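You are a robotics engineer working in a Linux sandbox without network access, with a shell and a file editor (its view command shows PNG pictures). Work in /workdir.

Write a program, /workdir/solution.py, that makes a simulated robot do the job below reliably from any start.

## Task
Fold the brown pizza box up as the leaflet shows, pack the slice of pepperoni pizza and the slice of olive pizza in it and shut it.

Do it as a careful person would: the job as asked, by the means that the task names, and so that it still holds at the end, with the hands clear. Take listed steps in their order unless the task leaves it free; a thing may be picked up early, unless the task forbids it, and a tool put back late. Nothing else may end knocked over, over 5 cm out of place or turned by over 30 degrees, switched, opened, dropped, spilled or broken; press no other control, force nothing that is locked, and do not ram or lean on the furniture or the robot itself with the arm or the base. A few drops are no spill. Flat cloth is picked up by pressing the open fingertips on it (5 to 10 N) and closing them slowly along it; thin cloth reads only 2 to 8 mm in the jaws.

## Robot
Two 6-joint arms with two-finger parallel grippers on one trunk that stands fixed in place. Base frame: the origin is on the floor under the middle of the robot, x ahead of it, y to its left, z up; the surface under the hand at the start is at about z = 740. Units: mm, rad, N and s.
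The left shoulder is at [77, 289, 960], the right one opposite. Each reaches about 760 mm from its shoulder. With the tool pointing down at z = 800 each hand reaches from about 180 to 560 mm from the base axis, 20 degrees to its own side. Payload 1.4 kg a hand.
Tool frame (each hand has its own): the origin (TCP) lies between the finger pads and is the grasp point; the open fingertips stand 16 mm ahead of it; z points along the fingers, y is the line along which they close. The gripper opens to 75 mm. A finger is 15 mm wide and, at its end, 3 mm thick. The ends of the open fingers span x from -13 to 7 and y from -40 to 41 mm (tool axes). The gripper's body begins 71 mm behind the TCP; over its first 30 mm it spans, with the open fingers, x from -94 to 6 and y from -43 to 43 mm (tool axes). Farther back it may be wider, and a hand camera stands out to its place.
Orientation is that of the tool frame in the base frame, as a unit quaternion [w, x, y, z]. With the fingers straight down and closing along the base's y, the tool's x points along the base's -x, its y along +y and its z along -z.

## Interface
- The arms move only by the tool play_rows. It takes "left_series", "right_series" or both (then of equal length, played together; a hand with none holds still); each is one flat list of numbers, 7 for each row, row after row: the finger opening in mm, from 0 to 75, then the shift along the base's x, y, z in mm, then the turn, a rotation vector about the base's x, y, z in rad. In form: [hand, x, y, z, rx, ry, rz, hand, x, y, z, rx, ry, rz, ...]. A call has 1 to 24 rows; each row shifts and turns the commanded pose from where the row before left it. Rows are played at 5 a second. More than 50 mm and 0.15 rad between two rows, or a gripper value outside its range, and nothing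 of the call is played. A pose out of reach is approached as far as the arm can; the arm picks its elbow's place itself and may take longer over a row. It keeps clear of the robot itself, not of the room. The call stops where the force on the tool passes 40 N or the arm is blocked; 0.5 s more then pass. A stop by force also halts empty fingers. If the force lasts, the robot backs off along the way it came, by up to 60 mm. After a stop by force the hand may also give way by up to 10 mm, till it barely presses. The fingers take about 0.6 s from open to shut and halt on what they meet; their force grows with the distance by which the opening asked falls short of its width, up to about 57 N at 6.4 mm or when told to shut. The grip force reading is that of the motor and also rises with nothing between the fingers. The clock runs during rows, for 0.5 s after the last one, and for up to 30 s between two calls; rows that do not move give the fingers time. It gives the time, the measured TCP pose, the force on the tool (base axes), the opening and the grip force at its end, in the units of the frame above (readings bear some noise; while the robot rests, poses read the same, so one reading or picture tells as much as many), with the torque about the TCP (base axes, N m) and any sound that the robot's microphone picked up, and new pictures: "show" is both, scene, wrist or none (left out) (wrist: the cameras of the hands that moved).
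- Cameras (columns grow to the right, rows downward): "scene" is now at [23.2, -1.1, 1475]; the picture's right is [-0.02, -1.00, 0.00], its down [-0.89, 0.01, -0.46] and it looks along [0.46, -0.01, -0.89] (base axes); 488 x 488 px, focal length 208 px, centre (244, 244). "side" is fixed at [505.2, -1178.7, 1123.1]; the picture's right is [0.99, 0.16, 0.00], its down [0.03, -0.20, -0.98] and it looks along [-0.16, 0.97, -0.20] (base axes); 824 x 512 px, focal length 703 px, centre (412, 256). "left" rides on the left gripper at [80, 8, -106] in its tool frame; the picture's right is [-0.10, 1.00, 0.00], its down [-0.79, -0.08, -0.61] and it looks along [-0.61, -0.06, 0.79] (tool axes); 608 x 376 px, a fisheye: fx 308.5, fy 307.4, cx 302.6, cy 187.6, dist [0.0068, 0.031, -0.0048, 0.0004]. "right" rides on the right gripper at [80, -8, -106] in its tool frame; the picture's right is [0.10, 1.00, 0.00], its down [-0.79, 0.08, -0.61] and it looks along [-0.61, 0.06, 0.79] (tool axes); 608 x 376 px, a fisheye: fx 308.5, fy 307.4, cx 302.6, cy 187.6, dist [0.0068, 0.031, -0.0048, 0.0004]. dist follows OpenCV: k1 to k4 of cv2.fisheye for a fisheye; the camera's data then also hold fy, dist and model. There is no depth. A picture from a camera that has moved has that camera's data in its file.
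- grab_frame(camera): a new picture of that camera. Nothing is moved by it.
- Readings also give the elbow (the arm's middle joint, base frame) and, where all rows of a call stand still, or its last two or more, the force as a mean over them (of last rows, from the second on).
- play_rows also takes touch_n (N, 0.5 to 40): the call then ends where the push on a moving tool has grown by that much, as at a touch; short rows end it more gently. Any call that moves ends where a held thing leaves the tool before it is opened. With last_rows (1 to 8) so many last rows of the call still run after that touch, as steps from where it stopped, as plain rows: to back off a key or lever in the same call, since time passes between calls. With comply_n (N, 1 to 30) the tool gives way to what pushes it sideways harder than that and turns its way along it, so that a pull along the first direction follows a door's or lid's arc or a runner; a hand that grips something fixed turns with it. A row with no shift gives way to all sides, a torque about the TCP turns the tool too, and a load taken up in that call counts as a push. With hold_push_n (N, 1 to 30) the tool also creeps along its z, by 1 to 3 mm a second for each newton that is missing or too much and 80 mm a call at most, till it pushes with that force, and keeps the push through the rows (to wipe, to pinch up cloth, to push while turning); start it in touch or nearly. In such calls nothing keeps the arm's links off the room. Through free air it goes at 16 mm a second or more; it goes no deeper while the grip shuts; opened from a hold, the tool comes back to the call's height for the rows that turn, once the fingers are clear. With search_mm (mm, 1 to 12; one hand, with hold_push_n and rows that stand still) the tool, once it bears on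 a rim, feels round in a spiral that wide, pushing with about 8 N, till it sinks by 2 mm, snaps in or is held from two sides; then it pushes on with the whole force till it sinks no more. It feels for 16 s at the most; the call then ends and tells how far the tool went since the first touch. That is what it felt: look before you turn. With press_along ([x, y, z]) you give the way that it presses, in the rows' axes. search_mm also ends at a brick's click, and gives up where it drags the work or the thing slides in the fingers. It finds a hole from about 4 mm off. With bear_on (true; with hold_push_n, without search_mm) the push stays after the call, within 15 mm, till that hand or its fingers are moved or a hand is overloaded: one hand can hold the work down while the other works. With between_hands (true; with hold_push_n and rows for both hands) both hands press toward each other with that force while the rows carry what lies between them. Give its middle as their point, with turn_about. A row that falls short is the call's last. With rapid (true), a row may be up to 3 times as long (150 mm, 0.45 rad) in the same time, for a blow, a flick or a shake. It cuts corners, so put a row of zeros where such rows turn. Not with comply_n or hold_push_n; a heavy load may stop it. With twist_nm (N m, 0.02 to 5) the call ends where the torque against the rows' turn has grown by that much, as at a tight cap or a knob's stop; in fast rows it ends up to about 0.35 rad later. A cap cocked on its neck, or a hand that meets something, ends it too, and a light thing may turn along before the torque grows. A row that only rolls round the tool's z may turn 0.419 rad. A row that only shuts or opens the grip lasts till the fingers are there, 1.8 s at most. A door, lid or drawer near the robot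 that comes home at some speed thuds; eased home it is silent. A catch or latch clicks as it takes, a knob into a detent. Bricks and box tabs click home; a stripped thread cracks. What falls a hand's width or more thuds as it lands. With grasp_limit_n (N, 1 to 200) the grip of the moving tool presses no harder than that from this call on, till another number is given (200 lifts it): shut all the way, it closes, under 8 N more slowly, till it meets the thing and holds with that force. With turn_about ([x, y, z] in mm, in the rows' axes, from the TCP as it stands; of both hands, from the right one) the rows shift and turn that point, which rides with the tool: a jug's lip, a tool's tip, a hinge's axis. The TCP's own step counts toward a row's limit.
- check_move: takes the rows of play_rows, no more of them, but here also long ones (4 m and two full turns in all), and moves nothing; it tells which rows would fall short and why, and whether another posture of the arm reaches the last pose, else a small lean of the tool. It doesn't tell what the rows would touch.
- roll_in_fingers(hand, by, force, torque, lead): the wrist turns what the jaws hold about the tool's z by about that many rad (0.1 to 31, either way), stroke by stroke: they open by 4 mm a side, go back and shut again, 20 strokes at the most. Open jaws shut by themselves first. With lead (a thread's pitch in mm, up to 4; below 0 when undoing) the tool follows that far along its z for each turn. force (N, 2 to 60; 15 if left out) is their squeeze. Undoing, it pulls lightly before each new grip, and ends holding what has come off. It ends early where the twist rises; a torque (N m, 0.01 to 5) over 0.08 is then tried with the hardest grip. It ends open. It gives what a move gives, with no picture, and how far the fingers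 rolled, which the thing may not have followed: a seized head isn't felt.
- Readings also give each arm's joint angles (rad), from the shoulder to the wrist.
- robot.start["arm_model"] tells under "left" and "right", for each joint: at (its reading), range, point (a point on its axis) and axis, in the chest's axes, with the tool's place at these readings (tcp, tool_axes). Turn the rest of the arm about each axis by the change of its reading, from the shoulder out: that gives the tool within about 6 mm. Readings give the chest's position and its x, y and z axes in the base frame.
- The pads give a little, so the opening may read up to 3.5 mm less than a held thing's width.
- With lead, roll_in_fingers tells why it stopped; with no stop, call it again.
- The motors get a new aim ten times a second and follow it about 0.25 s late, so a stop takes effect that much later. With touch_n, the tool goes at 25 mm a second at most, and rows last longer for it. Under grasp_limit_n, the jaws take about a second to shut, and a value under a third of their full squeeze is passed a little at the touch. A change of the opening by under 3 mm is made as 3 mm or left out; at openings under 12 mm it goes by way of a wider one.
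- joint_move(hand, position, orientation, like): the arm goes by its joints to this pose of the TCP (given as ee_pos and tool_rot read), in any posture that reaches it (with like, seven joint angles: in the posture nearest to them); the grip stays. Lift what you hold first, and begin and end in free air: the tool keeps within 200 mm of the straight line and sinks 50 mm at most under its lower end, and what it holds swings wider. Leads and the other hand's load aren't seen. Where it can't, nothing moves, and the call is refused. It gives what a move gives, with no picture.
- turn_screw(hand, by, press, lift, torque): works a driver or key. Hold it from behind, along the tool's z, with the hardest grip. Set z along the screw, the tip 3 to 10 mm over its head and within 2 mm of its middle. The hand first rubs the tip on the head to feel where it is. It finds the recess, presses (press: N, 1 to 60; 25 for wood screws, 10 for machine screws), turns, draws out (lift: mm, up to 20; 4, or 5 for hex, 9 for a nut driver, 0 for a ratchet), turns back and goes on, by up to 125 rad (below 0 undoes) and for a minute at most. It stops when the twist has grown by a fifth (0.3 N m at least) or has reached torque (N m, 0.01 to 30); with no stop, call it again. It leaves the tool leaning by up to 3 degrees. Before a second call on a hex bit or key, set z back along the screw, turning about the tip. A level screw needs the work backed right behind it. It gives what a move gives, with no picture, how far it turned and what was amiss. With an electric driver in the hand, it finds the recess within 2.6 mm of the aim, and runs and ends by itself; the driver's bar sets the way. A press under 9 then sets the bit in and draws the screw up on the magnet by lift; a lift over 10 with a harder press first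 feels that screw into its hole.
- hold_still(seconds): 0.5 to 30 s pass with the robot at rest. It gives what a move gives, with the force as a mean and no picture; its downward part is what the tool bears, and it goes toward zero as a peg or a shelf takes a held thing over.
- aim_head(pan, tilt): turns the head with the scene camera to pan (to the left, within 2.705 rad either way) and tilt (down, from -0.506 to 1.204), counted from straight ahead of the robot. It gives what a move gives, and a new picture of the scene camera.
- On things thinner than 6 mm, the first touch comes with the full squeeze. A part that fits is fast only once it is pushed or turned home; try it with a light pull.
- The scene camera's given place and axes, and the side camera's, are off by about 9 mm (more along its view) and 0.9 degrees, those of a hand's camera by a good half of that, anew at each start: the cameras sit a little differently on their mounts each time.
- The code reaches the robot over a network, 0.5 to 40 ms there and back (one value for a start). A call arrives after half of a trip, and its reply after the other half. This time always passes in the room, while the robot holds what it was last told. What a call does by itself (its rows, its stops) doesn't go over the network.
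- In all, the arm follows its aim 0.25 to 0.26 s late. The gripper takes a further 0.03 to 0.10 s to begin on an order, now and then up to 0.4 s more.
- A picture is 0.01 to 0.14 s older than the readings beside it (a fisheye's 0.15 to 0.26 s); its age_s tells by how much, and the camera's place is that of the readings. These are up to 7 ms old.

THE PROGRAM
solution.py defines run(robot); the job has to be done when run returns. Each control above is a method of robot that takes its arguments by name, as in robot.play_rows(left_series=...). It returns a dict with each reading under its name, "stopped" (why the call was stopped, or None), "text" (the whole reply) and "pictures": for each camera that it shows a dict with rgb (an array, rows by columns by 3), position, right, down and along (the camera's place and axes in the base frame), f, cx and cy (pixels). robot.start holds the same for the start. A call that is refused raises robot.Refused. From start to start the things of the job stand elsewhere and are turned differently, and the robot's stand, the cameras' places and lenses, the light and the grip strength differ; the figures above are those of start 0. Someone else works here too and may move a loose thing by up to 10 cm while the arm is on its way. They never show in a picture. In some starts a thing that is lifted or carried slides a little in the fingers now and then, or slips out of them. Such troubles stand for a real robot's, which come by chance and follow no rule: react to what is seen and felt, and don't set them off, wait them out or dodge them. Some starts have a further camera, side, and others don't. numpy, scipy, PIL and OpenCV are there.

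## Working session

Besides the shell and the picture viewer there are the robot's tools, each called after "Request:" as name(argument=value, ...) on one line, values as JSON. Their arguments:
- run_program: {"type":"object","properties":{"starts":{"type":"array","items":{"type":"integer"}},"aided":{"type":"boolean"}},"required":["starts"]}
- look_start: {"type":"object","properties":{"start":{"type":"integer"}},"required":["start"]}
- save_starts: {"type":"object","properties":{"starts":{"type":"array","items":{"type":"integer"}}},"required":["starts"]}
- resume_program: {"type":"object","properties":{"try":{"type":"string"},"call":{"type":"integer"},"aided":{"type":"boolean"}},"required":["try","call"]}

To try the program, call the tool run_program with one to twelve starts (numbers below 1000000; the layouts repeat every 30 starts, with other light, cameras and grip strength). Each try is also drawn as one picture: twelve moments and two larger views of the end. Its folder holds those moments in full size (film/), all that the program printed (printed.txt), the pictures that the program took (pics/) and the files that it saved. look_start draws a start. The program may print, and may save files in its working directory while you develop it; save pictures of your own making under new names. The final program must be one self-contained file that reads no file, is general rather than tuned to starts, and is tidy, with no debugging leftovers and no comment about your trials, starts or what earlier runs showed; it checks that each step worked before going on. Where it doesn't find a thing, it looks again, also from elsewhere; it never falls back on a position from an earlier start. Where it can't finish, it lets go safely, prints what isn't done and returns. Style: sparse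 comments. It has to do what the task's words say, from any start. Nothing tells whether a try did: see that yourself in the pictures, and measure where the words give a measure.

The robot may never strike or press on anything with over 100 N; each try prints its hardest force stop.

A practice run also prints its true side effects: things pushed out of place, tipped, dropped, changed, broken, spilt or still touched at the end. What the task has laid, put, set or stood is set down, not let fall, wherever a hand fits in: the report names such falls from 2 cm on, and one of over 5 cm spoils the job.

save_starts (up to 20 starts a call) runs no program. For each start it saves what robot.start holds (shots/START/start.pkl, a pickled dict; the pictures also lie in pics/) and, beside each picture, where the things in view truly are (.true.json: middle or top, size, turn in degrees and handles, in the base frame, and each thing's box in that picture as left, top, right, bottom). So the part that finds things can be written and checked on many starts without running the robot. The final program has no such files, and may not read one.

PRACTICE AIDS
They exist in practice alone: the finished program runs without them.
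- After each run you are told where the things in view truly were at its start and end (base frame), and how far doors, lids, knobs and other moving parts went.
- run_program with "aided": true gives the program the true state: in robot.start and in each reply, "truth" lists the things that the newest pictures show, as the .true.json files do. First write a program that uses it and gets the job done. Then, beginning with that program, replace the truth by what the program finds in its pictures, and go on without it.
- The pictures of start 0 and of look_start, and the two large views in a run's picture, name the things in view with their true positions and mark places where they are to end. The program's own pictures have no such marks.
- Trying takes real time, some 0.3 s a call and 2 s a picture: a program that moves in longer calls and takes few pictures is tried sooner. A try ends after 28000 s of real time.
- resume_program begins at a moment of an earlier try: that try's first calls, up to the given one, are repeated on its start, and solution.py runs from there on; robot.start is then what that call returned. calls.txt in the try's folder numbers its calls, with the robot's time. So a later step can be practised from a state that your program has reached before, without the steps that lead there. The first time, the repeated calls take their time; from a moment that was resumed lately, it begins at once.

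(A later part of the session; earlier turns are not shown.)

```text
truly, at the start (base frame, mm): brown pizza box middle [422.0, 230.0, 741.0], turned -5.0 degrees; slice of pepperoni pizza middle [421.0, -167.0, 761.0], turned -48.0 degrees; brown pizza box inside top [422.0, 232.0, 743.0], turned -5.0 degrees; slice of olive pizza middle [337.0, -101.0, 761.0], turned 134.0 degrees; brown pizza box left side middle [312.0, 241.0, 741.0], turned to 0.0 degrees (shut 90.0, open 0.0); brown pizza box left front ear middle [301.0, 124.0, 741.0], turned to -0.0 degrees (shut 90.0, open 0.0); brown pizza box left back ear middle [323.0, 355.0, 741.0], turned to 0.0 degrees (shut 90.0, open 0.0); brown pizza box front wall middle [411.0, 115.0, 741.0], turned to -0.0 degrees (shut 90.0, open 0.0); brown pizza box wall top middle [409.0, 88.0, 741.0], turned to -0.0 degrees (shut 90.0, open 0.0); brown pizza box back wall middle [433.0, 345.0, 741.0], turned to -0.0 degrees (shut 90.0, open 0.0); brown pizza box inner wall middle [406.0, 61.0, 741.0], turned to 0.0 degrees (shut 90.0, open 0.0); brown pizza box right side middle [532.0, 220.0, 741.0], turned to 0.0 degrees (shut 90.0, open 0.0); brown pizza box right front ear middle [521.0, 103.0, 741.0], turned to -0.0 degrees (shut 90.0, open 0.0); brown pizza box right back ear middle [543.0, 335.0, 741.0], turned to 0.0 degrees (shut 90.0, open 0.0); brown pizza box left lid wing middle [343.0, 468.0, 741.0], turned to 0.0 degrees (shut 90.0, open 0.0); brown pizza box lid middle [443.0, 455.0, 741.0], turned to 0.0 degrees (shut 90.0, open 0.0)
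truly, at the end (base frame, mm): brown pizza box middle [353.0, 139.0, 741.0], turned 10.0 degrees; slice of pepperoni pizza middle [391.0, 152.0, 752.0], turned 40.0 degrees; brown pizza box inside top [353.0, 141.0, 743.0], turned 10.0 degrees; slice of olive pizza middle [353.0, 104.0, 752.0], turned 69.0 degrees; brown pizza box left back ear middle [279.0, 216.0, 766.0], turned to 89.5 degrees (shut 90.0, open 0.0); brown pizza box back wall middle [337.0, 230.0, 766.0], turned to 87.5 degrees (shut 90.0, open 0.0); brown pizza box right back ear middle [397.0, 236.0, 766.0], turned to 89.4 degrees (shut 90.0, open 0.0); brown pizza box lid middle [352.0, 146.0, 786.0], turned to 94.5 degrees (shut 90.0, open 0.0); brown pizza box left lid wing middle [273.0, 130.0, 768.0], turned to 93.4 degrees (shut 90.0, open 0.0); brown pizza box left side middle [268.0, 124.0, 766.0], turned to 89.6 degrees (shut 90.0, open 0.0); brown pizza box right lid wing middle [433.0, 157.0, 768.0], turned to 90.2 degrees (shut 90.0, open 0.0); brown pizza box right side middle [438.0, 153.0, 766.0], turned to 89.6 degrees (shut 90.0, open 0.0); wooden serving board middle [379.0, -134.0, 746.0], turned 52.0 degrees
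truly, parts that move: brown pizza box left side turns from 90 (shut) to 0 (open) degrees: 0 at the start, 0 to 130.2 on the way, 89.6 at the end; brown pizza box left front ear turns from 90 (shut) to 0 (open) degrees: -0 at the start, -0 to 172 on the way, 89.6 at the end; brown pizza box left back ear turns from 90 (shut) to 0 (open) degrees: 0 at the start, 0 to 172 on the way, 89.5 at the end; brown pizza box front wall turns from 90 (shut) to 0 (open) degrees: -0 at the start, -0.2 to 90.8 on the way, 89.4 at the end; brown pizza box wall top turns from 90 (shut) to 0 (open) degrees: -0 at the start, -0.3 to 98.3 on the way, 89.3 at the end; brown pizza box back wall turns from 90 (shut) to 0 (open) degrees: -0 at the start, -0.6 to 90.5 on the way, 87.5 at the end; brown pizza box inner wall turns from 90 (shut) to 0 (open) degrees: 0 at the start, 0 to 110.6 on the way, 89.8 at the end; brown pizza box right side turns from 90 (shut) to 0 (open) degrees: 0 at the start, 0 to 137.6 on the way, 89.6 at the end
Trouble: stopped in row 5 (left hand): the force on the tool passed its limit at 40 N (the readings are from after the stop); the commanded pose is now the measured one
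Trouble: stopped in row 23 (left hand): the force on the tool passed its limit at 40 N (the readings are from after the stop); the commanded pose is now the measured one
Trouble: the slice hangs loose
The box is folded, packed and shut.

start 304: the program ran to its end; ended at 1523 s after 688 calls; force stops 0; side effects: none; picture: runs/129_start304/film.png
truly, at the start (base frame, mm): brown pizza box middle [374.0, 93.0, 741.0], turned -25.0 degrees; slice of pepperoni pizza middle [311.0, -330.0, 761.0], turned -107.0 degrees; brown pizza box inside top [375.0, 95.0, 743.0], turned -25.0 degrees; slice of olive pizza middle [323.0, -224.0, 761.0], turned 75.0 degrees; wooden serving board middle [317.0, -277.0, 746.0], turned -7.0 degrees; brown pizza box left side middle [274.0, 141.0, 741.0], turned to 0.0 degrees (shut 90.0, open 0.0); brown pizza box front wall middle [324.0, -11.0, 741.0], turned to -0.0 degrees (shut 90.0, open 0.0); brown pizza box left front ear middle [224.0, 35.0, 741.0], turned to -0.0 degrees (shut 90.0, open 0.0); brown pizza box wall top middle [312.0, -36.0, 741.0], turned to -0.0 degrees (shut 90.0, open 0.0); brown pizza box inner wall middle [301.0, -60.0, 741.0], turned to 0.0 degrees (shut 90.0, open 0.0); brown pizza box right side middle [474.0, 46.0, 741.0], turned to 0.0 degrees (shut 90.0, open 0.0); brown pizza box back wall middle [424.0, 198.0, 741.0], turned to -0.0 degrees (shut 90.0, open 0.0); brown pizza box left back ear middle [324.0, 245.0, 741.0], turned to 0.0 degrees (shut 90.0, open 0.0); brown pizza box right front ear middle [423.0, -60.0, 741.0], turned to -0.0 degrees (shut 90.0, open 0.0); brown pizza box right back ear middle [523.0, 150.0, 741.0], turned to 0.0 degrees (shut 90.0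, open 0.0); brown pizza box lid middle [471.0, 298.0, 741.0], turned to 0.0 degrees (shut 90.0, open 0.0)
truly, at the end (base frame, mm): brown pizza box middle [375.0, 73.0, 741.0], turned 4.0 degrees; slice of pepperoni pizza middle [411.0, 84.0, 752.0], turned 35.0 degrees; brown pizza box inside top [375.0, 75.0, 743.0], turned 4.0 degrees; slice of olive pizza middle [344.0, 62.0, 752.0], turned -146.0 degrees; wooden serving board middle [317.0, -277.0, 746.0], turned -7.0 degrees; brown pizza box left back ear middle [310.0, 158.0, 766.0], turned to 89.5 degrees (shut 90.0, open 0.0); brown pizza box back wall middle [369.0, 165.0, 766.0], turned to 87.5 degrees (shut 90.0, open 0.0); brown pizza box right back ear middle [429.0, 165.0, 766.0], turned to 89.4 degrees (shut 90.0, open 0.0)
truly, parts that move: brown pizza box left side turns from 90 (shut) to 0 (open) degrees: 0 at the start, 0 to 135.4 on the way, 89.6 at the end; brown pizza box front wall turns from 90 (shut) to 0 (open) degrees: -0 at the start, -0 to 90.9 on the way, 89.4 at the end; brown pizza box left front ear turns from 90 (shut) to 0 (open) degrees: -0 at the start, -2 to 171.7 on the way, 89.6 at the end; brown pizza box wall top turns from 90 (shut) to 0 (open) degrees: -0 at the start, -0.3 to 97.5 on the way, 89.9 at the end; brown pizza box inner wall turns from 90 (shut) to 0 (open) degrees: 0 at the start, 0 to 104.4 on the way, 89.3 at the end; brown pizza box right side turns from 90 (shut) to 0 (open) degrees: 0 at the start, 0 to 138.8 on the way, 89.6 at the end; brown pizza box back wall turns from 90 (shut) to 0 (open) degrees: -0 at the start, -1.2 to 90.5 on the way, 87.5 at the end; brown pizza box left back ear turns from 90 (shut) to 0 (open) degrees: 0 at the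 start, -2 to 172 on the way, 89.5 at the end
The box is folded, packed and shut.

start 305: the program ran to its end; ended at 1664 s after 753 calls; force stops 0; side effects: none; picture: runs/129_start305/film.png
truly, at the start (base frame, mm): brown pizza box middle [442.0, 63.0, 741.0], turned -17.0 degrees; slice of pepperoni pizza middle [369.0, -365.0, 761.0], turned -105.0 degrees; brown pizza box inside top [443.0, 64.0, 743.0], turned -17.0 degrees; slice of olive pizza middle [377.0, -258.0, 761.0], turned 77.0 degrees; brown pizza box left lid wing middle [413.0, 312.0, 741.0], turned to 0.0 degrees (shut 90.0, open 0.0); wooden serving board middle [373.0, -312.0, 746.0], turned -5.0 degrees; brown pizza box left back ear middle [371.0, 205.0, 741.0], turned to 0.0 degrees (shut 90.0, open 0.0); brown pizza box inner wall middle [393.0, -100.0, 741.0], turned to 0.0 degrees (shut 90.0, open 0.0); brown pizza box lid flap middle [540.0, 380.0, 741.0], turned to 0.0 degrees (shut 90.0, open 0.0); brown pizza box lid middle [509.0, 279.0, 741.0], turned to 0.0 degrees (shut 90.0, open 0.0); brown pizza box wall top middle [400.0, -74.0, 741.0], turned to -0.0 degrees (shut 90.0, open 0.0); brown pizza box left front ear middle [302.0, -17.0, 741.0], turned to -0.0 degrees (shut 90.0, open 0.0); brown pizza box front wall middle [409.0, -48.0, 741.0], turned to -0.0 degrees (shut 90.0, open 0.0); brown pizza box back wall middle [476.0, 173.0, 741.0], turned to -0.0 degrees (shut 90.0, open 0.0); brown pizza box left side middle [337.0, 95.0, 741.0], turned to 0.0 degrees (shut 90.0, open 0.0); brown pizza box right front ear middle [514.0, -82.0, 741.0], turned to -0.0 degrees (shut 90.0, open 0.0)
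truly, at the end (base frame, mm): brown pizza box middle [376.0, 68.0, 741.0], turned 5.0 degrees; slice of pepperoni pizza middle [380.0, 104.0, 752.0], turned -115.0 degrees; brown pizza box inside top [376.0, 70.0, 743.0], turned 5.0 degrees; slice of olive pizza middle [370.0, 30.0, 752.0], turned 66.0 degrees; wooden serving board middle [373.0, -311.0, 746.0], turned -5.0 degrees; brown pizza box left back ear middle [309.0, 151.0, 766.0], turned to 89.5 degrees (shut 90.0, open 0.0); brown pizza box back wall middle [368.0, 160.0, 766.0], turned to 87.5 degrees (shut 90.0, open 0.0); brown pizza box right back ear middle [428.0, 161.0, 766.0], turned to 89.4 degrees (shut 90.0, open 0.0)
truly, parts that move: brown pizza box left lid wing turns from 90 (shut) to 0 (open) degrees: 0 at the start, 0 to 172 on the way, 91.3 at the end; brown pizza box left back ear turns from 90 (shut) to 0 (open) degrees: 0 at the start, 0 to 170.4 on the way, 89.5 at the end; brown pizza box inner wall turns from 90 (shut) to 0 (open) degrees: 0 at the start, 0 to 109.6 on the way, 89.2 at the end; brown pizza box lid flap turns from 90 (shut) to 0 (open) degrees: 0 at the start, 0 to 111.4 on the way, 85 at the end; brown pizza box lid turns from 90 (shut) to 0 (open) degrees: 0 at the start, -7.4 to 94.7 on the way, 94.7 at the end; brown pizza box wall top turns from 90 (shut) to 0 (open) degrees: -0 at the start, -0.2 to 98.6 on the way, 90 at the end; brown pizza box left front ear turns from 90 (shut) to 0 (open) degrees: -0 at the start, -0 to 168.4 on the way, 89.6 at the end; brown pizza box front wall turns from 90 (shut) to 0 (open) degrees: -0 at the start, -0 to 90.9 on the way, 89.4 at the end
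The box is folded, packed and shut.

start 306: the program ran to its end; ended at 1704 s after 788 calls; force stops 0; side effects: none; picture: runs/129_start306/film.png
truly, at the start (base frame, mm): brown pizza box middle [370.0, 223.0, 741.0], turned 8.0 degrees; slice of pepperoni pizza middle [453.0, -179.0, 761.0], turned -95.0 degrees; brown pizza box inside top [370.0, 224.0, 743.0], turned 8.0 degrees; slice of olive pizza middle [442.0, -72.0, 761.0], turned 87.0 degrees; brown pizza box left side middle [260.0, 208.0, 741.0], turned to 0.0 degrees (shut 90.0, open 0.0); brown pizza box left front ear middle [276.0, 92.0, 741.0], turned to -0.0 degrees (shut 90.0, open 0.0); brown pizza box front wall middle [385.0, 108.0, 741.0], turned to -0.0 degrees (shut 90.0, open 0.0); brown pizza box left back ear middle [245.0, 322.0, 741.0], turned to 0.0 degrees (shut 90.0, open 0.0); brown pizza box wall top middle [389.0, 81.0, 741.0], turned to -0.0 degrees (shut 90.0, open 0.0); brown pizza box back wall middle [355.0, 337.0, 741.0], turned to -0.0 degrees (shut 90.0, open 0.0); brown pizza box inner wall middle [392.0, 54.0, 741.0], turned to 0.0 degrees (shut 90.0, open 0.0); brown pizza box right side middle [480.0, 237.0, 741.0], turned to 0.0 degrees (shut 90.0, open 0.0); brown pizza box right front ear middle [495.0, 121.0, 741.0], turned to -0.0 degrees (shut 90.0, open 0.0); brown pizza box right back ear middle [464.0, 351.0, 741.0], turned to 0.0 degrees (shut 90.0, open 0.0); brown pizza box left lid wing middle [240.0, 437.0, 741.0], turned to 0.0 degrees (shut 90.0, open 0.0); brown pizza box lid middle [340.0, 447.0, 741.0], turned to 0.0 degrees (shut 90.0, open 0.0)
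truly, at the end (base frame, mm): brown pizza box middle [357.0, 98.0, 741.0], turned 9.0 degrees; slice of pepperoni pizza middle [355.0, 138.0, 752.0], turned -110.0 degrees; brown pizza box inside top [356.0, 99.0, 743.0], turned 9.0 degrees; slice of olive pizza middle [330.0, 83.0, 752.0], turned -141.0 degrees; brown pizza box left back ear middle [284.0, 176.0, 766.0], turned to 89.5 degrees (shut 90.0, open 0.0); brown pizza box back wall middle [342.0, 189.0, 766.0], turned to 87.5 degrees (shut 90.0, open 0.0); brown pizza box right back ear middle [402.0, 194.0, 766.0], turned to 89.5 degrees (shut 90.0, open 0.0); brown pizza box lid middle [355.0, 105.0, 786.0], turned to 94.7 degrees (shut 90.0, open 0.0); brown pizza box left lid wing middle [277.0, 90.0, 767.0], turned to 95.2 degrees (shut 90.0, open 0.0); brown pizza box left side middle [271.0, 84.0, 766.0], turned to 89.6 degrees (shut 90.0, open 0.0)
truly, parts that move: brown pizza box left side turns from 90 (shut) to 0 (open) degrees: 0 at the start, 0 to 134.4 on the way, 89.6 at the end; brown pizza box left front ear turns from 90 (shut) to 0 (open) degrees: -0 at the start, -0.4 to 172 on the way, 89.6 at the end; brown pizza box front wall turns from 90 (shut) to 0 (open) degrees: -0 at the start, -0 to 90.8 on the way, 89.4 at the end; brown pizza box left back ear turns from 90 (shut) to 0 (open) degrees: 0 at the start, -0.4 to 172 on the way, 89.5 at the end; brown pizza box wall top turns from 90 (shut) to 0 (open) degrees: -0 at the start, -0.3 to 98.3 on the way, 89.6 at the end; brown pizza box back wall turns from 90 (shut) to 0 (open) degrees: -0 at the start, -1.1 to 90.5 on the way, 87.5 at the end; brown pizza box inner wall turns from 90 (shut) to 0 (open) degrees: 0 at the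 start, 0 to 109.1 on the way, 89.6 at the end; brown pizza box right side turns from 90 (shut) to 0 (open) degrees: 0 at the start, 0 to 137.5 on the way, 89.6 at the end
Trouble: the slice has moved
The box is folded, packed and shut.

start 307: the program ran to its end; ended at 1604 s after 741 calls; force stops 0; side effects: none; picture: runs/129_start307/film.png
truly, at the start (base frame, mm): brown pizza box middle [349.0, 91.0, 741.0], turned -29.0 degrees; slice of pepperoni pizza middle [314.0, -228.0, 761.0], turned 155.0 degrees; brown pizza box inside top [350.0, 92.0, 743.0], turned -29.0 degrees; slice of olive pizza middle [417.0, -255.0, 761.0], turned -23.0 degrees; wooden serving board middle [365.0, -241.0, 746.0], turned -105.0 degrees; brown pizza box right front ear middle [389.0, -65.0, 741.0], turned to -0.0 degrees (shut 90.0, open 0.0); brown pizza box inner wall middle [267.0, -58.0, 741.0], turned to 0.0 degrees (shut 90.0, open 0.0); brown pizza box left side middle [252.0, 144.0, 741.0], turned to 0.0 degrees (shut 90.0, open 0.0); brown pizza box left front ear middle [195.0, 41.0, 741.0], turned to -0.0 degrees (shut 90.0, open 0.0); brown pizza box wall top middle [280.0, -35.0, 741.0], turned to -0.0 degrees (shut 90.0, open 0.0); brown pizza box front wall middle [293.0, -11.0, 741.0], turned to -0.0 degrees (shut 90.0, open 0.0); brown pizza box left back ear middle [308.0, 245.0, 741.0], turned to 0.0 degrees (shut 90.0, open 0.0); brown pizza box back wall middle [405.0, 192.0, 741.0], turned to -0.0 degrees (shut 90.0, open 0.0); brown pizza box right side middle [446.0, 37.0, 741.0], turned to 0.0 degrees (shut 90.0, open 0.0); brown pizza box right back ear middle [501.0, 138.0, 741.0], turned to 0.0 degrees (shut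 90.0, open 0.0); brown pizza box left lid wing middle [371.0, 340.0, 741.0], turned to 0.0 degrees (shut 90.0, open 0.0)
truly, at the end (base frame, mm): brown pizza box middle [368.0, 64.0, 741.0], turned 9.0 degrees; slice of pepperoni pizza middle [365.0, 30.0, 752.0], turned 70.0 degrees; brown pizza box inside top [368.0, 65.0, 743.0], turned 9.0 degrees; slice of olive pizza middle [368.0, 105.0, 752.0], turned -111.0 degrees; wooden serving board middle [365.0, -241.0, 746.0], turned -105.0 degrees; brown pizza box left back ear middle [296.0, 142.0, 766.0], turned to 89.4 degrees (shut 90.0, open 0.0); brown pizza box back wall middle [354.0, 155.0, 766.0], turned to 87.5 degrees (shut 90.0, open 0.0); brown pizza box right back ear middle [414.0, 160.0, 766.0], turned to 89.5 degrees (shut 90.0, open 0.0)
truly, parts that move: brown pizza box right front ear turns from 90 (shut) to 0 (open) degrees: -0 at the start, -7.5 to 172 on the way, 89.6 at the end; brown pizza box inner wall turns from 90 (shut) to 0 (open) degrees: 0 at the start, 0 to 108.8 on the way, 89.1 at the end; brown pizza box left side turns from 90 (shut) to 0 (open) degrees: 0 at the start, 0 to 130.2 on the way, 89.4 at the end; brown pizza box left front ear turns from 90 (shut) to 0 (open) degrees: -0 at the start, -0 to 171.3 on the way, 89.6 at the end; brown pizza box wall top turns from 90 (shut) to 0 (open) degrees: -0 at the start, -0.2 to 97.2 on the way, 90.1 at the end; brown pizza box front wall turns from 90 (shut) to 0 (open) degrees: -0 at the start, -0 to 91.2 on the way, 89.4 at the end; brown pizza box left back ear turns from 90 (shut) to 0 (open) degrees: 0 at the start, 0 to 170.5 on the way, 89.4 at the end; brown pizza box back wall turns from 90 (shut) to 0 (open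) degrees: -0 at the start, -0.9 to 90.5 on the way, 87.5 at the end
Trouble: stopped in row 2 (right hand): the held thing left the tool; the commanded pose is now the measured one
The box is folded, packed and shut.

start 308: the program ran to its end; ended at 309 s after 164 calls; force stops 0; side effects: none; picture: runs/129_start308/film.png
truly, at the start (base frame, mm): brown pizza box middle [273.0, 264.0, 741.0], turned 13.0 degrees; slice of pepperoni pizza middle [411.0, -168.0, 761.0], turned -115.0 degrees; brown pizza box inside top [272.0, 266.0, 743.0], turned 13.0 degrees; slice of olive pizza middle [438.0, -64.0, 761.0], turned 67.0 degrees; brown pizza box front wall middle [298.0, 151.0, 741.0], turned to -0.0 degrees (shut 90.0, open 0.0); brown pizza box right side middle [381.0, 288.0, 741.0], turned to 0.0 degrees (shut 90.0, open 0.0); brown pizza box wall top middle [304.0, 124.0, 741.0], turned to -0.0 degrees (shut 90.0, open 0.0); brown pizza box right front ear middle [406.0, 173.0, 741.0], turned to -0.0 degrees (shut 90.0, open 0.0); brown pizza box inner wall middle [310.0, 98.0, 741.0], turned to 0.0 degrees (shut 90.0, open 0.0); brown pizza box left side middle [165.0, 240.0, 741.0], turned to 0.0 degrees (shut 90.0, open 0.0); brown pizza box left front ear middle [190.0, 125.0, 741.0], turned to -0.0 degrees (shut 90.0, open 0.0); brown pizza box back wall middle [247.0, 377.0, 741.0], turned to -0.0 degrees (shut 90.0, open 0.0); brown pizza box right back ear middle [355.0, 400.0, 741.0], turned to 0.0 degrees (shut 90.0, open 0.0); brown pizza box left back ear middle [140.0, 352.0, 741.0], turned to 0.0 degrees (shut 90.0, open 0.0); wooden serving board middle [425.0, -116.0, 746.0], turned -15.0 degrees; pizza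 box leaflet middle [651.0, 271.0, 873.0], turned -94.0 degrees
truly, at the end (base frame, mm): brown pizza box middle [273.0, 264.0, 741.0], turned 13.0 degrees; slice of pepperoni pizza middle [411.0, -168.0, 761.0], turned -115.0 degrees; brown pizza box inside top [272.0, 266.0, 743.0], turned 13.0 degrees; slice of olive pizza middle [438.0, -64.0, 761.0], turned 67.0 degrees; brown pizza box lid middle [223.0, 485.0, 741.0], turned to 0.0 degrees (shut 90.0, open 0.0); brown pizza box right lid wing middle [321.0, 510.0, 741.0], turned to 0.0 degrees (shut 90.0, open 0.0); brown pizza box lid flap middle [200.0, 588.0, 741.0], turned to 0.0 degrees (shut 90.0, open 0.0); brown pizza box left lid wing middle [124.0, 466.0, 741.0], turned to 0.0 degrees (shut 90.0, open 0.0); brown pizza box back wall middle [247.0, 377.0, 741.0], turned to -0.0 degrees (shut 90.0, open 0.0); brown pizza box right back ear middle [355.0, 400.0, 741.0], turned to 0.0 degrees (shut 90.0, open 0.0); brown pizza box left back ear middle [140.0, 352.0, 741.0], turned to 0.0 degrees (shut 90.0, open 0.0); brown pizza box right side middle [381.0, 288.0, 741.0], turned to 0.0 degrees (shut 90.0, open 0.0); brown pizza box left side middle [165.0, 240.0, 741.0], turned to 0.0 degrees (shut 90.0, open 0.0); brown pizza box front wall middle [298.0, 151.0, 741.0], turned to -0.0 degrees (shut 90.0, open 0.0); brown pizza box right front ear middle [406.0, 173.0, 741.0], turned to -0.0 degrees (shut 90.0, open 0.0); brown pizza box left front ear middle [190.0, 125.0, 741.0], turned to -0.0 degrees (shut 90.0, open 0.0)
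truly, parts that move: brown pizza box front wall turns from 90 (shut) to 0 (open) degrees: -0 at the start, -0 to -0 on the way, -0 at the end; brown pizza box right side turns from 90 (shut) to 0 (open) degrees: 0 at the start, 0 to 0 on the way, 0 at the end; brown pizza box wall top turns from 90 (shut) to 0 (open) degrees: -0 at the start, -0 to -0 on the way, -0 at the end; brown pizza box right front ear turns from 90 (shut) to 0 (open) degrees: -0 at the start, -0 to -0 on the way, -0 at the end; brown pizza box inner wall turns from 90 (shut) to 0 (open) degrees: 0 at the start, 0 to 0 on the way, 0 at the end; brown pizza box left side turns from 90 (shut) to 0 (open) degrees: 0 at the start, 0 to 0 on the way, 0 at the end; brown pizza box left front ear turns from 90 (shut) to 0 (open) degrees: -0 at the start, -0 to -0 on the way, -0 at the end; brown pizza box back wall turns from 90 (shut) to 0 (open) degrees: -0 at the start, -0 to -0 on the way, -0 at the end
Not done: find the things; raise the side walls; make room for the front wall; fold the front ears in; fold the back ears in; roll the front wall over; press its tabs home; keep the back ears in; raise the lid's wings; raise the lid's flap; raise the back wall; pack the slices; shut the lid

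start 309: the program ran to its end; ended at 1734 s after 723 calls; force stops 0; side effects: none; picture: runs/129_start309/film.png
truly, at the start (base frame, mm): brown pizza box middle [314.0, 79.0, 741.0], turned 11.0 degrees; slice of pepperoni pizza middle [350.0, -206.0, 761.0], turned 20.0 degrees; brown pizza box inside top [314.0, 81.0, 743.0], turned 11.0 degrees; slice of olive pizza middle [258.0, -261.0, 761.0], turned -158.0 degrees; wooden serving board middle [304.0, -234.0, 746.0], turned 120.0 degrees; brown pizza box inner wall middle [346.0, -88.0, 741.0], turned to 0.0 degrees (shut 90.0, open 0.0); brown pizza box right side middle [423.0, 100.0, 741.0], turned to 0.0 degrees (shut 90.0, open 0.0); brown pizza box back wall middle [292.0, 193.0, 741.0], turned to -0.0 degrees (shut 90.0, open 0.0); brown pizza box left side middle [205.0, 58.0, 741.0], turned to 0.0 degrees (shut 90.0, open 0.0); brown pizza box front wall middle [336.0, -35.0, 741.0], turned to -0.0 degrees (shut 90.0, open 0.0); brown pizza box wall top middle [341.0, -62.0, 741.0], turned to -0.0 degrees (shut 90.0, open 0.0); brown pizza box right back ear middle [401.0, 213.0, 741.0], turned to 0.0 degrees (shut 90.0, open 0.0); brown pizza box right front ear middle [445.0, -16.0, 741.0], turned to -0.0 degrees (shut 90.0, open 0.0); brown pizza box left back ear middle [184.0, 171.0, 741.0], turned to 0.0 degrees (shut 90.0, open 0.0); brown pizza box left front ear middle [228.0, -57.0, 741.0], turned to -0.0 degrees (shut 90.0, open 0.0); brown pizza box lid middle [271.0, 301.0, 741.0], turned to 0.0 degrees (shut 90.0, open 0.0)
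truly, at the end (base frame, mm): brown pizza box middle [331.0, 146.0, 741.0], turned 5.0 degrees; slice of pepperoni pizza middle [298.0, 129.0, 752.0], turned -145.0 degrees; brown pizza box inside top [331.0, 147.0, 743.0], turned 5.0 degrees; slice of olive pizza middle [369.0, 152.0, 752.0], turned 35.0 degrees; brown pizza box left back ear middle [265.0, 229.0, 766.0], turned to 89.4 degrees (shut 90.0, open 0.0); brown pizza box back wall middle [324.0, 238.0, 766.0], turned to 87.5 degrees (shut 90.0, open 0.0); wooden serving board middle [304.0, -234.0, 746.0], turned 120.0 degrees; brown pizza box right back ear middle [384.0, 238.0, 766.0], turned to 89.4 degrees (shut 90.0, open 0.0); brown pizza box lid middle [330.0, 153.0, 786.0], turned to 94.7 degrees (shut 90.0, open 0.0); brown pizza box left lid wing middle [250.0, 144.0, 767.0], turned to 93.4 degrees (shut 90.0, open 0.0); brown pizza box left side middle [245.0, 139.0, 766.0], turned to 89.6 degrees (shut 90.0, open 0.0); brown pizza box right lid wing middle [412.0, 157.0, 767.0], turned to 90.3 degrees (shut 90.0, open 0.0); brown pizza box right side middle [417.0, 152.0, 766.0], turned to 89.7 degrees (shut 90.0, open 0.0)
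truly, parts that move: brown pizza box inner wall turns from 90 (shut) to 0 (open) degrees: 0 at the start, 0 to 114 on the way, 89.1 at the end; brown pizza box right side turns from 90 (shut) to 0 (open) degrees: 0 at the start, 0 to 139 on the way, 89.7 at the end; brown pizza box back wall turns from 90 (shut) to 0 (open) degrees: -0 at the start, -0.6 to 90.5 on the way, 87.5 at the end; brown pizza box left side turns from 90 (shut) to 0 (open) degrees: 0 at the start, 0 to 135.4 on the way, 89.6 at the end; brown pizza box front wall turns from 90 (shut) to 0 (open) degrees: -0 at the start, -0 to 91.1 on the way, 89.4 at the end; brown pizza box wall top turns from 90 (shut) to 0 (open) degrees: -0 at the start, -0.2 to 97.2 on the way, 90.1 at the end; brown pizza box right back ear turns from 90 (shut) to 0 (open) degrees: 0 at the start, -6.4 to 172 on the way, 89.4 at the end; brown pizza box right front ear turns from 90 (shut) to 0 (open) degrees: -0 at the start, -6.5 to 172 on the way, 89.6 at the end
The box is folded, packed and shut.

start 310: the program ran to its end; ended at 2076 s after 896 calls; force stops 1, the hardest at 40 N; side effects: none; picture: runs/129_start310/film.png
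truly, at the start (base frame, mm): brown pizza box middle [375.0, 157.0, 741.0], turned -15.0 degrees; slice of pepperoni pizza middle [563.0, -224.0, 761.0], turned -75.0 degrees; brown pizza box inside top [375.0, 159.0, 743.0], turned -15.0 degrees; slice of olive pizza middle [517.0, -128.0, 761.0], turned 107.0 degrees; brown pizza box left side middle [268.0, 187.0, 741.0], turned to 0.0 degrees (shut 90.0, open 0.0); brown pizza box left front ear middle [237.0, 73.0, 741.0], turned to -0.0 degrees (shut 90.0, open 0.0); brown pizza box left back ear middle [299.0, 298.0, 741.0], turned to 0.0 degrees (shut 90.0, open 0.0); brown pizza box front wall middle [344.0, 46.0, 741.0], turned to -0.0 degrees (shut 90.0, open 0.0); brown pizza box back wall middle [405.0, 269.0, 741.0], turned to -0.0 degrees (shut 90.0, open 0.0); brown pizza box wall top middle [336.0, 19.0, 741.0], turned to -0.0 degrees (shut 90.0, open 0.0); brown pizza box inner wall middle [329.0, -7.0, 741.0], turned to 0.0 degrees (shut 90.0, open 0.0); brown pizza box right side middle [481.0, 128.0, 741.0], turned to 0.0 degrees (shut 90.0, open 0.0); brown pizza box right front ear middle [450.0, 14.0, 741.0], turned to -0.0 degrees (shut 90.0, open 0.0); brown pizza box right back ear middle [512.0, 239.0, 741.0], turned to 0.0 degrees (shut 90.0, open 0.0); brown pizza box left lid wing middle [339.0, 405.0, 741.0], turned to 0.0 degrees (shut 90.0, open 0.0); brown pizza box lid middle [435.0, 375.0, 741.0], turned to 0.0 degrees (shut 90.0, open 0.0)
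truly, at the end (base frame, mm): brown pizza box middle [365.0, 91.0, 741.0], turned -11.0 degrees; slice of pepperoni pizza middle [343.0, 100.0, 752.0], turned -11.0 degrees; brown pizza box inside top [365.0, 92.0, 743.0], turned -11.0 degrees; slice of olive pizza middle [394.0, 76.0, 752.0], turned 169.0 degrees; brown pizza box left back ear middle [324.0, 189.0, 766.0], turned to 89.5 degrees (shut 90.0, open 0.0); brown pizza box back wall middle [383.0, 182.0, 766.0], turned to 87.5 degrees (shut 90.0, open 0.0); brown pizza box left lid wing middle [285.0, 112.0, 767.0], turned to 90.0 degrees (shut 90.0, open 0.0); brown pizza box right back ear middle [441.0, 166.0, 766.0], turned to 89.4 degrees (shut 90.0, open 0.0); brown pizza box left side middle [280.0, 108.0, 766.0], turned to 89.6 degrees (shut 90.0, open 0.0)
truly, parts that move: brown pizza box left side turns from 90 (shut) to 0 (open) degrees: 0 at the start, 0 to 134.1 on the way, 89.6 at the end; brown pizza box left front ear turns from 90 (shut) to 0 (open) degrees: -0 at the start, -0.2 to 167.1 on the way, 89.6 at the end; brown pizza box left back ear turns from 90 (shut) to 0 (open) degrees: 0 at the start, -0.2 to 172 on the way, 89.5 at the end; brown pizza box front wall turns from 90 (shut) to 0 (open) degrees: -0 at the start, -0 to 90.8 on the way, 89.4 at the end; brown pizza box back wall turns from 90 (shut) to 0 (open) degrees: -0 at the start, -1 to 90.5 on the way, 87.5 at the end; brown pizza box wall top turns from 90 (shut) to 0 (open) degrees: -0 at the start, -0.2 to 98 on the way, 90 at the end; brown pizza box inner wall turns from 90 (shut) to 0 (open) degrees: 0 at the start, 0 to 109.8 on the way, 89.2 at the end; brown pizza box right side turns from 90 (shut)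 to 0 (open) degrees: 0 at the start, 0 to 137.4 on the way, 89.7 at the end
Trouble: stopped in row 15 (left hand): the force on the tool passed its limit at 40 N (the readings are from after the stop); the commanded pose is now the measured one
Trouble: stopped in row 9 (right hand): the held thing left the tool; the commanded pose is now the measured one
The box is folded, packed and shut.

start 311: the program ran to its end; ended at 1472 s after 729 calls; force stops 1, the hardest at 40 N; side effects: none; picture: runs/129_start311/film.png
truly, at the start (base frame, mm): brown pizza box middle [357.0, 203.0, 741.0], turned -28.0 degrees; slice of pepperoni pizza middle [405.0, -140.0, 761.0], turned 128.0 degrees; brown pizza box inside top [358.0, 204.0, 743.0], turned -28.0 degrees; slice of olive pizza middle [486.0, -210.0, 761.0], turned -50.0 degrees; brown pizza box front wall middle [302.0, 101.0, 741.0], turned to -0.0 degrees (shut 90.0, open 0.0); brown pizza box wall top middle [289.0, 77.0, 741.0], turned to -0.0 degrees (shut 90.0, open 0.0); brown pizza box left front ear middle [204.0, 152.0, 741.0], turned to -0.0 degrees (shut 90.0, open 0.0); brown pizza box inner wall middle [276.0, 53.0, 741.0], turned to 0.0 degrees (shut 90.0, open 0.0); brown pizza box left side middle [260.0, 256.0, 741.0], turned to 0.0 degrees (shut 90.0, open 0.0); brown pizza box right front ear middle [398.0, 47.0, 741.0], turned to -0.0 degrees (shut 90.0, open 0.0); brown pizza box right side middle [454.0, 150.0, 741.0], turned to 0.0 degrees (shut 90.0, open 0.0); brown pizza box back wall middle [412.0, 305.0, 741.0], turned to -0.0 degrees (shut 90.0, open 0.0); brown pizza box left back ear middle [315.0, 357.0, 741.0], turned to 0.0 degrees (shut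 90.0, open 0.0); brown pizza box right back ear middle [509.0, 252.0, 741.0], turned to 0.0 degrees (shut 90.0, open 0.0); brown pizza box lid middle [465.0, 402.0, 741.0], turned to 0.0 degrees (shut 90.0, open 0.0); brown pizza box left lid wing middle [378.0, 453.0, 741.0], turned to 0.0 degrees (shut 90.0, open 0.0)
truly, at the end (base frame, mm): brown pizza box middle [335.0, 97.0, 741.0], turned -4.0 degrees; slice of pepperoni pizza middle [323.0, 61.0, 752.0], turned 55.0 degrees; brown pizza box inside top [335.0, 99.0, 743.0], turned -4.0 degrees; slice of olive pizza middle [381.0, 103.0, 752.0], turned 27.0 degrees; brown pizza box left back ear middle [281.0, 189.0, 766.0], turned to 89.6 degrees (shut 90.0, open 0.0); brown pizza box back wall middle [341.0, 190.0, 766.0], turned to 87.6 degrees (shut 90.0, open 0.0); brown pizza box right back ear middle [400.0, 182.0, 766.0], turned to 89.5 degrees (shut 90.0, open 0.0); brown pizza box left lid wing middle [255.0, 107.0, 768.0], turned to 94.2 degrees (shut 90.0, open 0.0); brown pizza box lid middle [336.0, 104.0, 786.0], turned to 94.4 degrees (shut 90.0, open 0.0); brown pizza box left side middle [249.0, 103.0, 766.0], turned to 89.6 degrees (shut 90.0, open 0.0)
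truly, parts that move: brown pizza box front wall turns from 90 (shut) to 0 (open) degrees: -0 at the start, -0 to 91.6 on the way, 89.4 at the end; brown pizza box wall top turns from 90 (shut) to 0 (open) degrees: -0 at the start, -0.3 to 97 on the way, 90.2 at the end; brown pizza box left front ear turns from 90 (shut) to 0 (open) degrees: -0 at the start, -0 to 172 on the way, 89.6 at the end; brown pizza box inner wall turns from 90 (shut) to 0 (open) degrees: 0 at the start, 0 to 109.9 on the way, 88.9 at the end; brown pizza box left side turns from 90 (shut) to 0 (open) degrees: 0 at the start, 0 to 134 on the way, 89.6 at the end; brown pizza box right front ear turns from 90 (shut) to 0 (open) degrees: -0 at the start, -3.4 to 148.2 on the way, 89.6 at the end; brown pizza box right side turns from 90 (shut) to 0 (open) degrees: 0 at the start, 0 to 136.5 on the way, 89.6 at the end; brown pizza box back wall turns from 90 (shut) to 0 (open) degrees: -0 at the start, -1 to 90.5 on the way, 87.6 at the end
Trouble: stopped in row 19 (left hand): the force on the tool passed its limit at 40 N (the readings are from after the stop); the commanded pose is now the measured one
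The box is folded, packed and shut.
```

```bash
cd /workdir; cat runs/129_start308/printed.txt; ls runs/129_start308/pics | grep png | tr '\n' ' '; cat dev/sv.py; grep -n "def survey" -B2 -A75 src/g_job.py
```

```text
Not done: find the things; raise the side walls; make room for the front wall; fold the front ears in; fold the back ears in; roll the front wall over; press its tabs home; keep the back ears in; raise the lid's wings; raise the lid's flap; raise the back wall; pack the slices; shut the lid
000_left.png 000_right.png 000_scene.png 000_side.png 003_scene.png 006_left.png 010_left.png 015_left.png 020_left.png 024_left.png 028_left.png 034_right.png 038_right.png 041_right.png 045_right.png 048_right.png 052_scene.png 053_scene.png 056_left.png 060_left.png 065_left.png 070_left.png 074_left.png 078_left.png 083_right.png 087_right.png 090_right.png 094_right.png 097_right.png 101_scene.png 102_scene.png 105_left.png 109_left.png 114_left.png 120_left.png 123_left.png 127_left.png 132_right.png 135_right.png 138_right.png 142_right.png 145_right.png 149_scene.png 150_scene.png 153_left.png 156_left.png 161_left.png 167_left.png 170_left.png 173_left.png 178_right.png 181_right.png 185_right.png 188_right.png 191_right.png 195_scene.png """Replay whole surveys offline with the present code: sv.py RUNPREFIX..."""
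import sys;exec(open('/workdir/dev/ev.py').read())
def replay(run):
    P=sorted(glob.glob(f'{run}/v/*.pkl'));out=[];state=None
    n0=int(re.search(r'STEP 1 call (\d+)',open(f'{run}/log.txt').read())[1])
    for p in P:
        if int(p[-8:-4])>n0: break
        job,v,rec=load(p);b=job.box
        if rec['cam']=='scene': continue
        if state: b.adopt(*state)
        first=not any(o[0]==rec['cam'] for o in out);tips=b.see_fingertips(v);Q=[]
        b.quality=lambda view,good:Q.append(Tracker.quality(b,view,good)) or Q[-1]
        ok=b.calibrate(v,98 if first else 48);del b.quality
        out.append((rec['cam'],f'{max(Q):.2f}'[1:]+('' if ok else '!')+('<' if max(Q)>Q[-1]+0.1 else '')));state=b.x.copy(),b.cov.copy()
    return out
for r in sorted(sum([glob.glob(f'/workdir/runs/{p}*') for p in sys.argv[1:]],[])):
    try: o=replay(r)
    except Exception as e: print(r,repr(e)[:60]);continue
    print(r[-12:],' | '.join(' '.join(q[1] for q in o if q[0]==s) for s in('left','right')),flush=True)
155-            examine()
156-
157:    def survey(self):
158-        """Find the things, and learn each arm's errors from how its camera sees the flat blank."""
159-        self.box = Tracker(self.arms)
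160-        scene, first = self.overview()
161-        self.box.x[:3] = first
162-        self.box.update(scene, first)
163-        self.note_surroundings([scene])
164-        views = []
165-        for arm in sorted(self.arms.values(), key=lambda arm: -arm.sign * first[1]):
166-            tried = []
167-            spots = sorted(grid([0], (-110, -30, 50, 130, 210), [0]),
168-                           key=lambda spot: norm(placed(first, spot[None]) - arm.chain.foot))
169-            for spot in (spots[0], spots[3], spots[1], spots[2], spots[0], spots[1]):
170-                with suppress(OutOfReach):
171-                    self.viewpoint(arm, spot, unlike=tried,
172-                                   distances=(90, 140) if tried else (190,))
173-                    view = self.box_picture(arm)
174-                    self.box.see_fingertips(view)
175-                    views += [view] * self.box.calibrate(view, 48 if tried else 98)
176-                    tried.append(arm.q)
177-            self.park(arm)
178-        scene, last = self.overview()
179-        self.note_surroundings([scene, *views])
180-        fewest = min(sum(view.name == side for view in views) for side in self.arms)
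181-        return len(views) > 6 and fewest > 2 and apart(last, self.box.place) < 12
182-
183-    def note_surroundings(self, views):
184-        self.board, self.leaflet = None, None
185-        self.check_surroundings(views)
186-        self.edge = find_table_edge(views[0], self.box.place)
187-
188-    def check_surroundings(self, views):
189-        self.board = find_board(views[0], self.box.frames(), self.board)[0]
190-        self.leaflet = find_leaflet(views, self.leaflet)[0]
191-        self.things = [leaflet_block(self.leaflet), *board_blocks(self.board)]
192-
193-    def prepare(self, *roles, enough=-7, **options):
194-        """Choose the hands and ways for a step, and first slide the box to where they reach."""
195-        self.check_surroundings([self.picture("scene")])
196-        for _ in range(4):
197-            _, arms, ways, carry = self.planner.choose(roles, self.walls, enough, **options)
198-            if not arms:
199-                break
200-            if not carry:
201-                self.park(self.other(arms[-1]))
202-                return *arms, *ways
203-            self.carry(*carry)
204-            enough -= 8
205-        raise OutOfReach("the hands find no room")
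206-
207-    def carry(self, arm, way, path):
208-        self.park(self.other(arm))
209-        if self.walls:
210-            height = 29 if self.slices else 14
211-            rest = self.pinch(arm, way, way.wall, height)
212-            hold = way.pose(height + 2)
213-        else:
214-            self.visit(arm, way.pose(72))
215-            self.look(arm)
216-            self.move(arm, way.pose(12), step=12)
217-            self.move(arm, way.pose(2, -8 * Z), rows=7)
218-            ahead = unit(vec(*(path[-1] - path[0])[:2], 0)) @ turn(Z, path[0, 2])
219-            hold = way.pose(2, 2.5 * ahead - 8 * Z)
220-        for place in path[1:]:
221-            self.move(arm, hold, place, step=10)
222-        self.settle(arm, 3)
223-        self.box.x[:3] = path[-1]
224-        self.box.loosen(5 if self.walls else 20)
225-        arm.withdraw(62, max(arm.opening, 45))
226-        if self.walls:
227-            self.box.expect(way.wall, rest, 5)
228-        if not self.glance(arm):
229-            self.find_again()
230-
231-    def pinch(self, arm, way, wall, height, held=False):
232-        self.visit(arm, way.pose(72, 45, wall=wall, aside=6))
```

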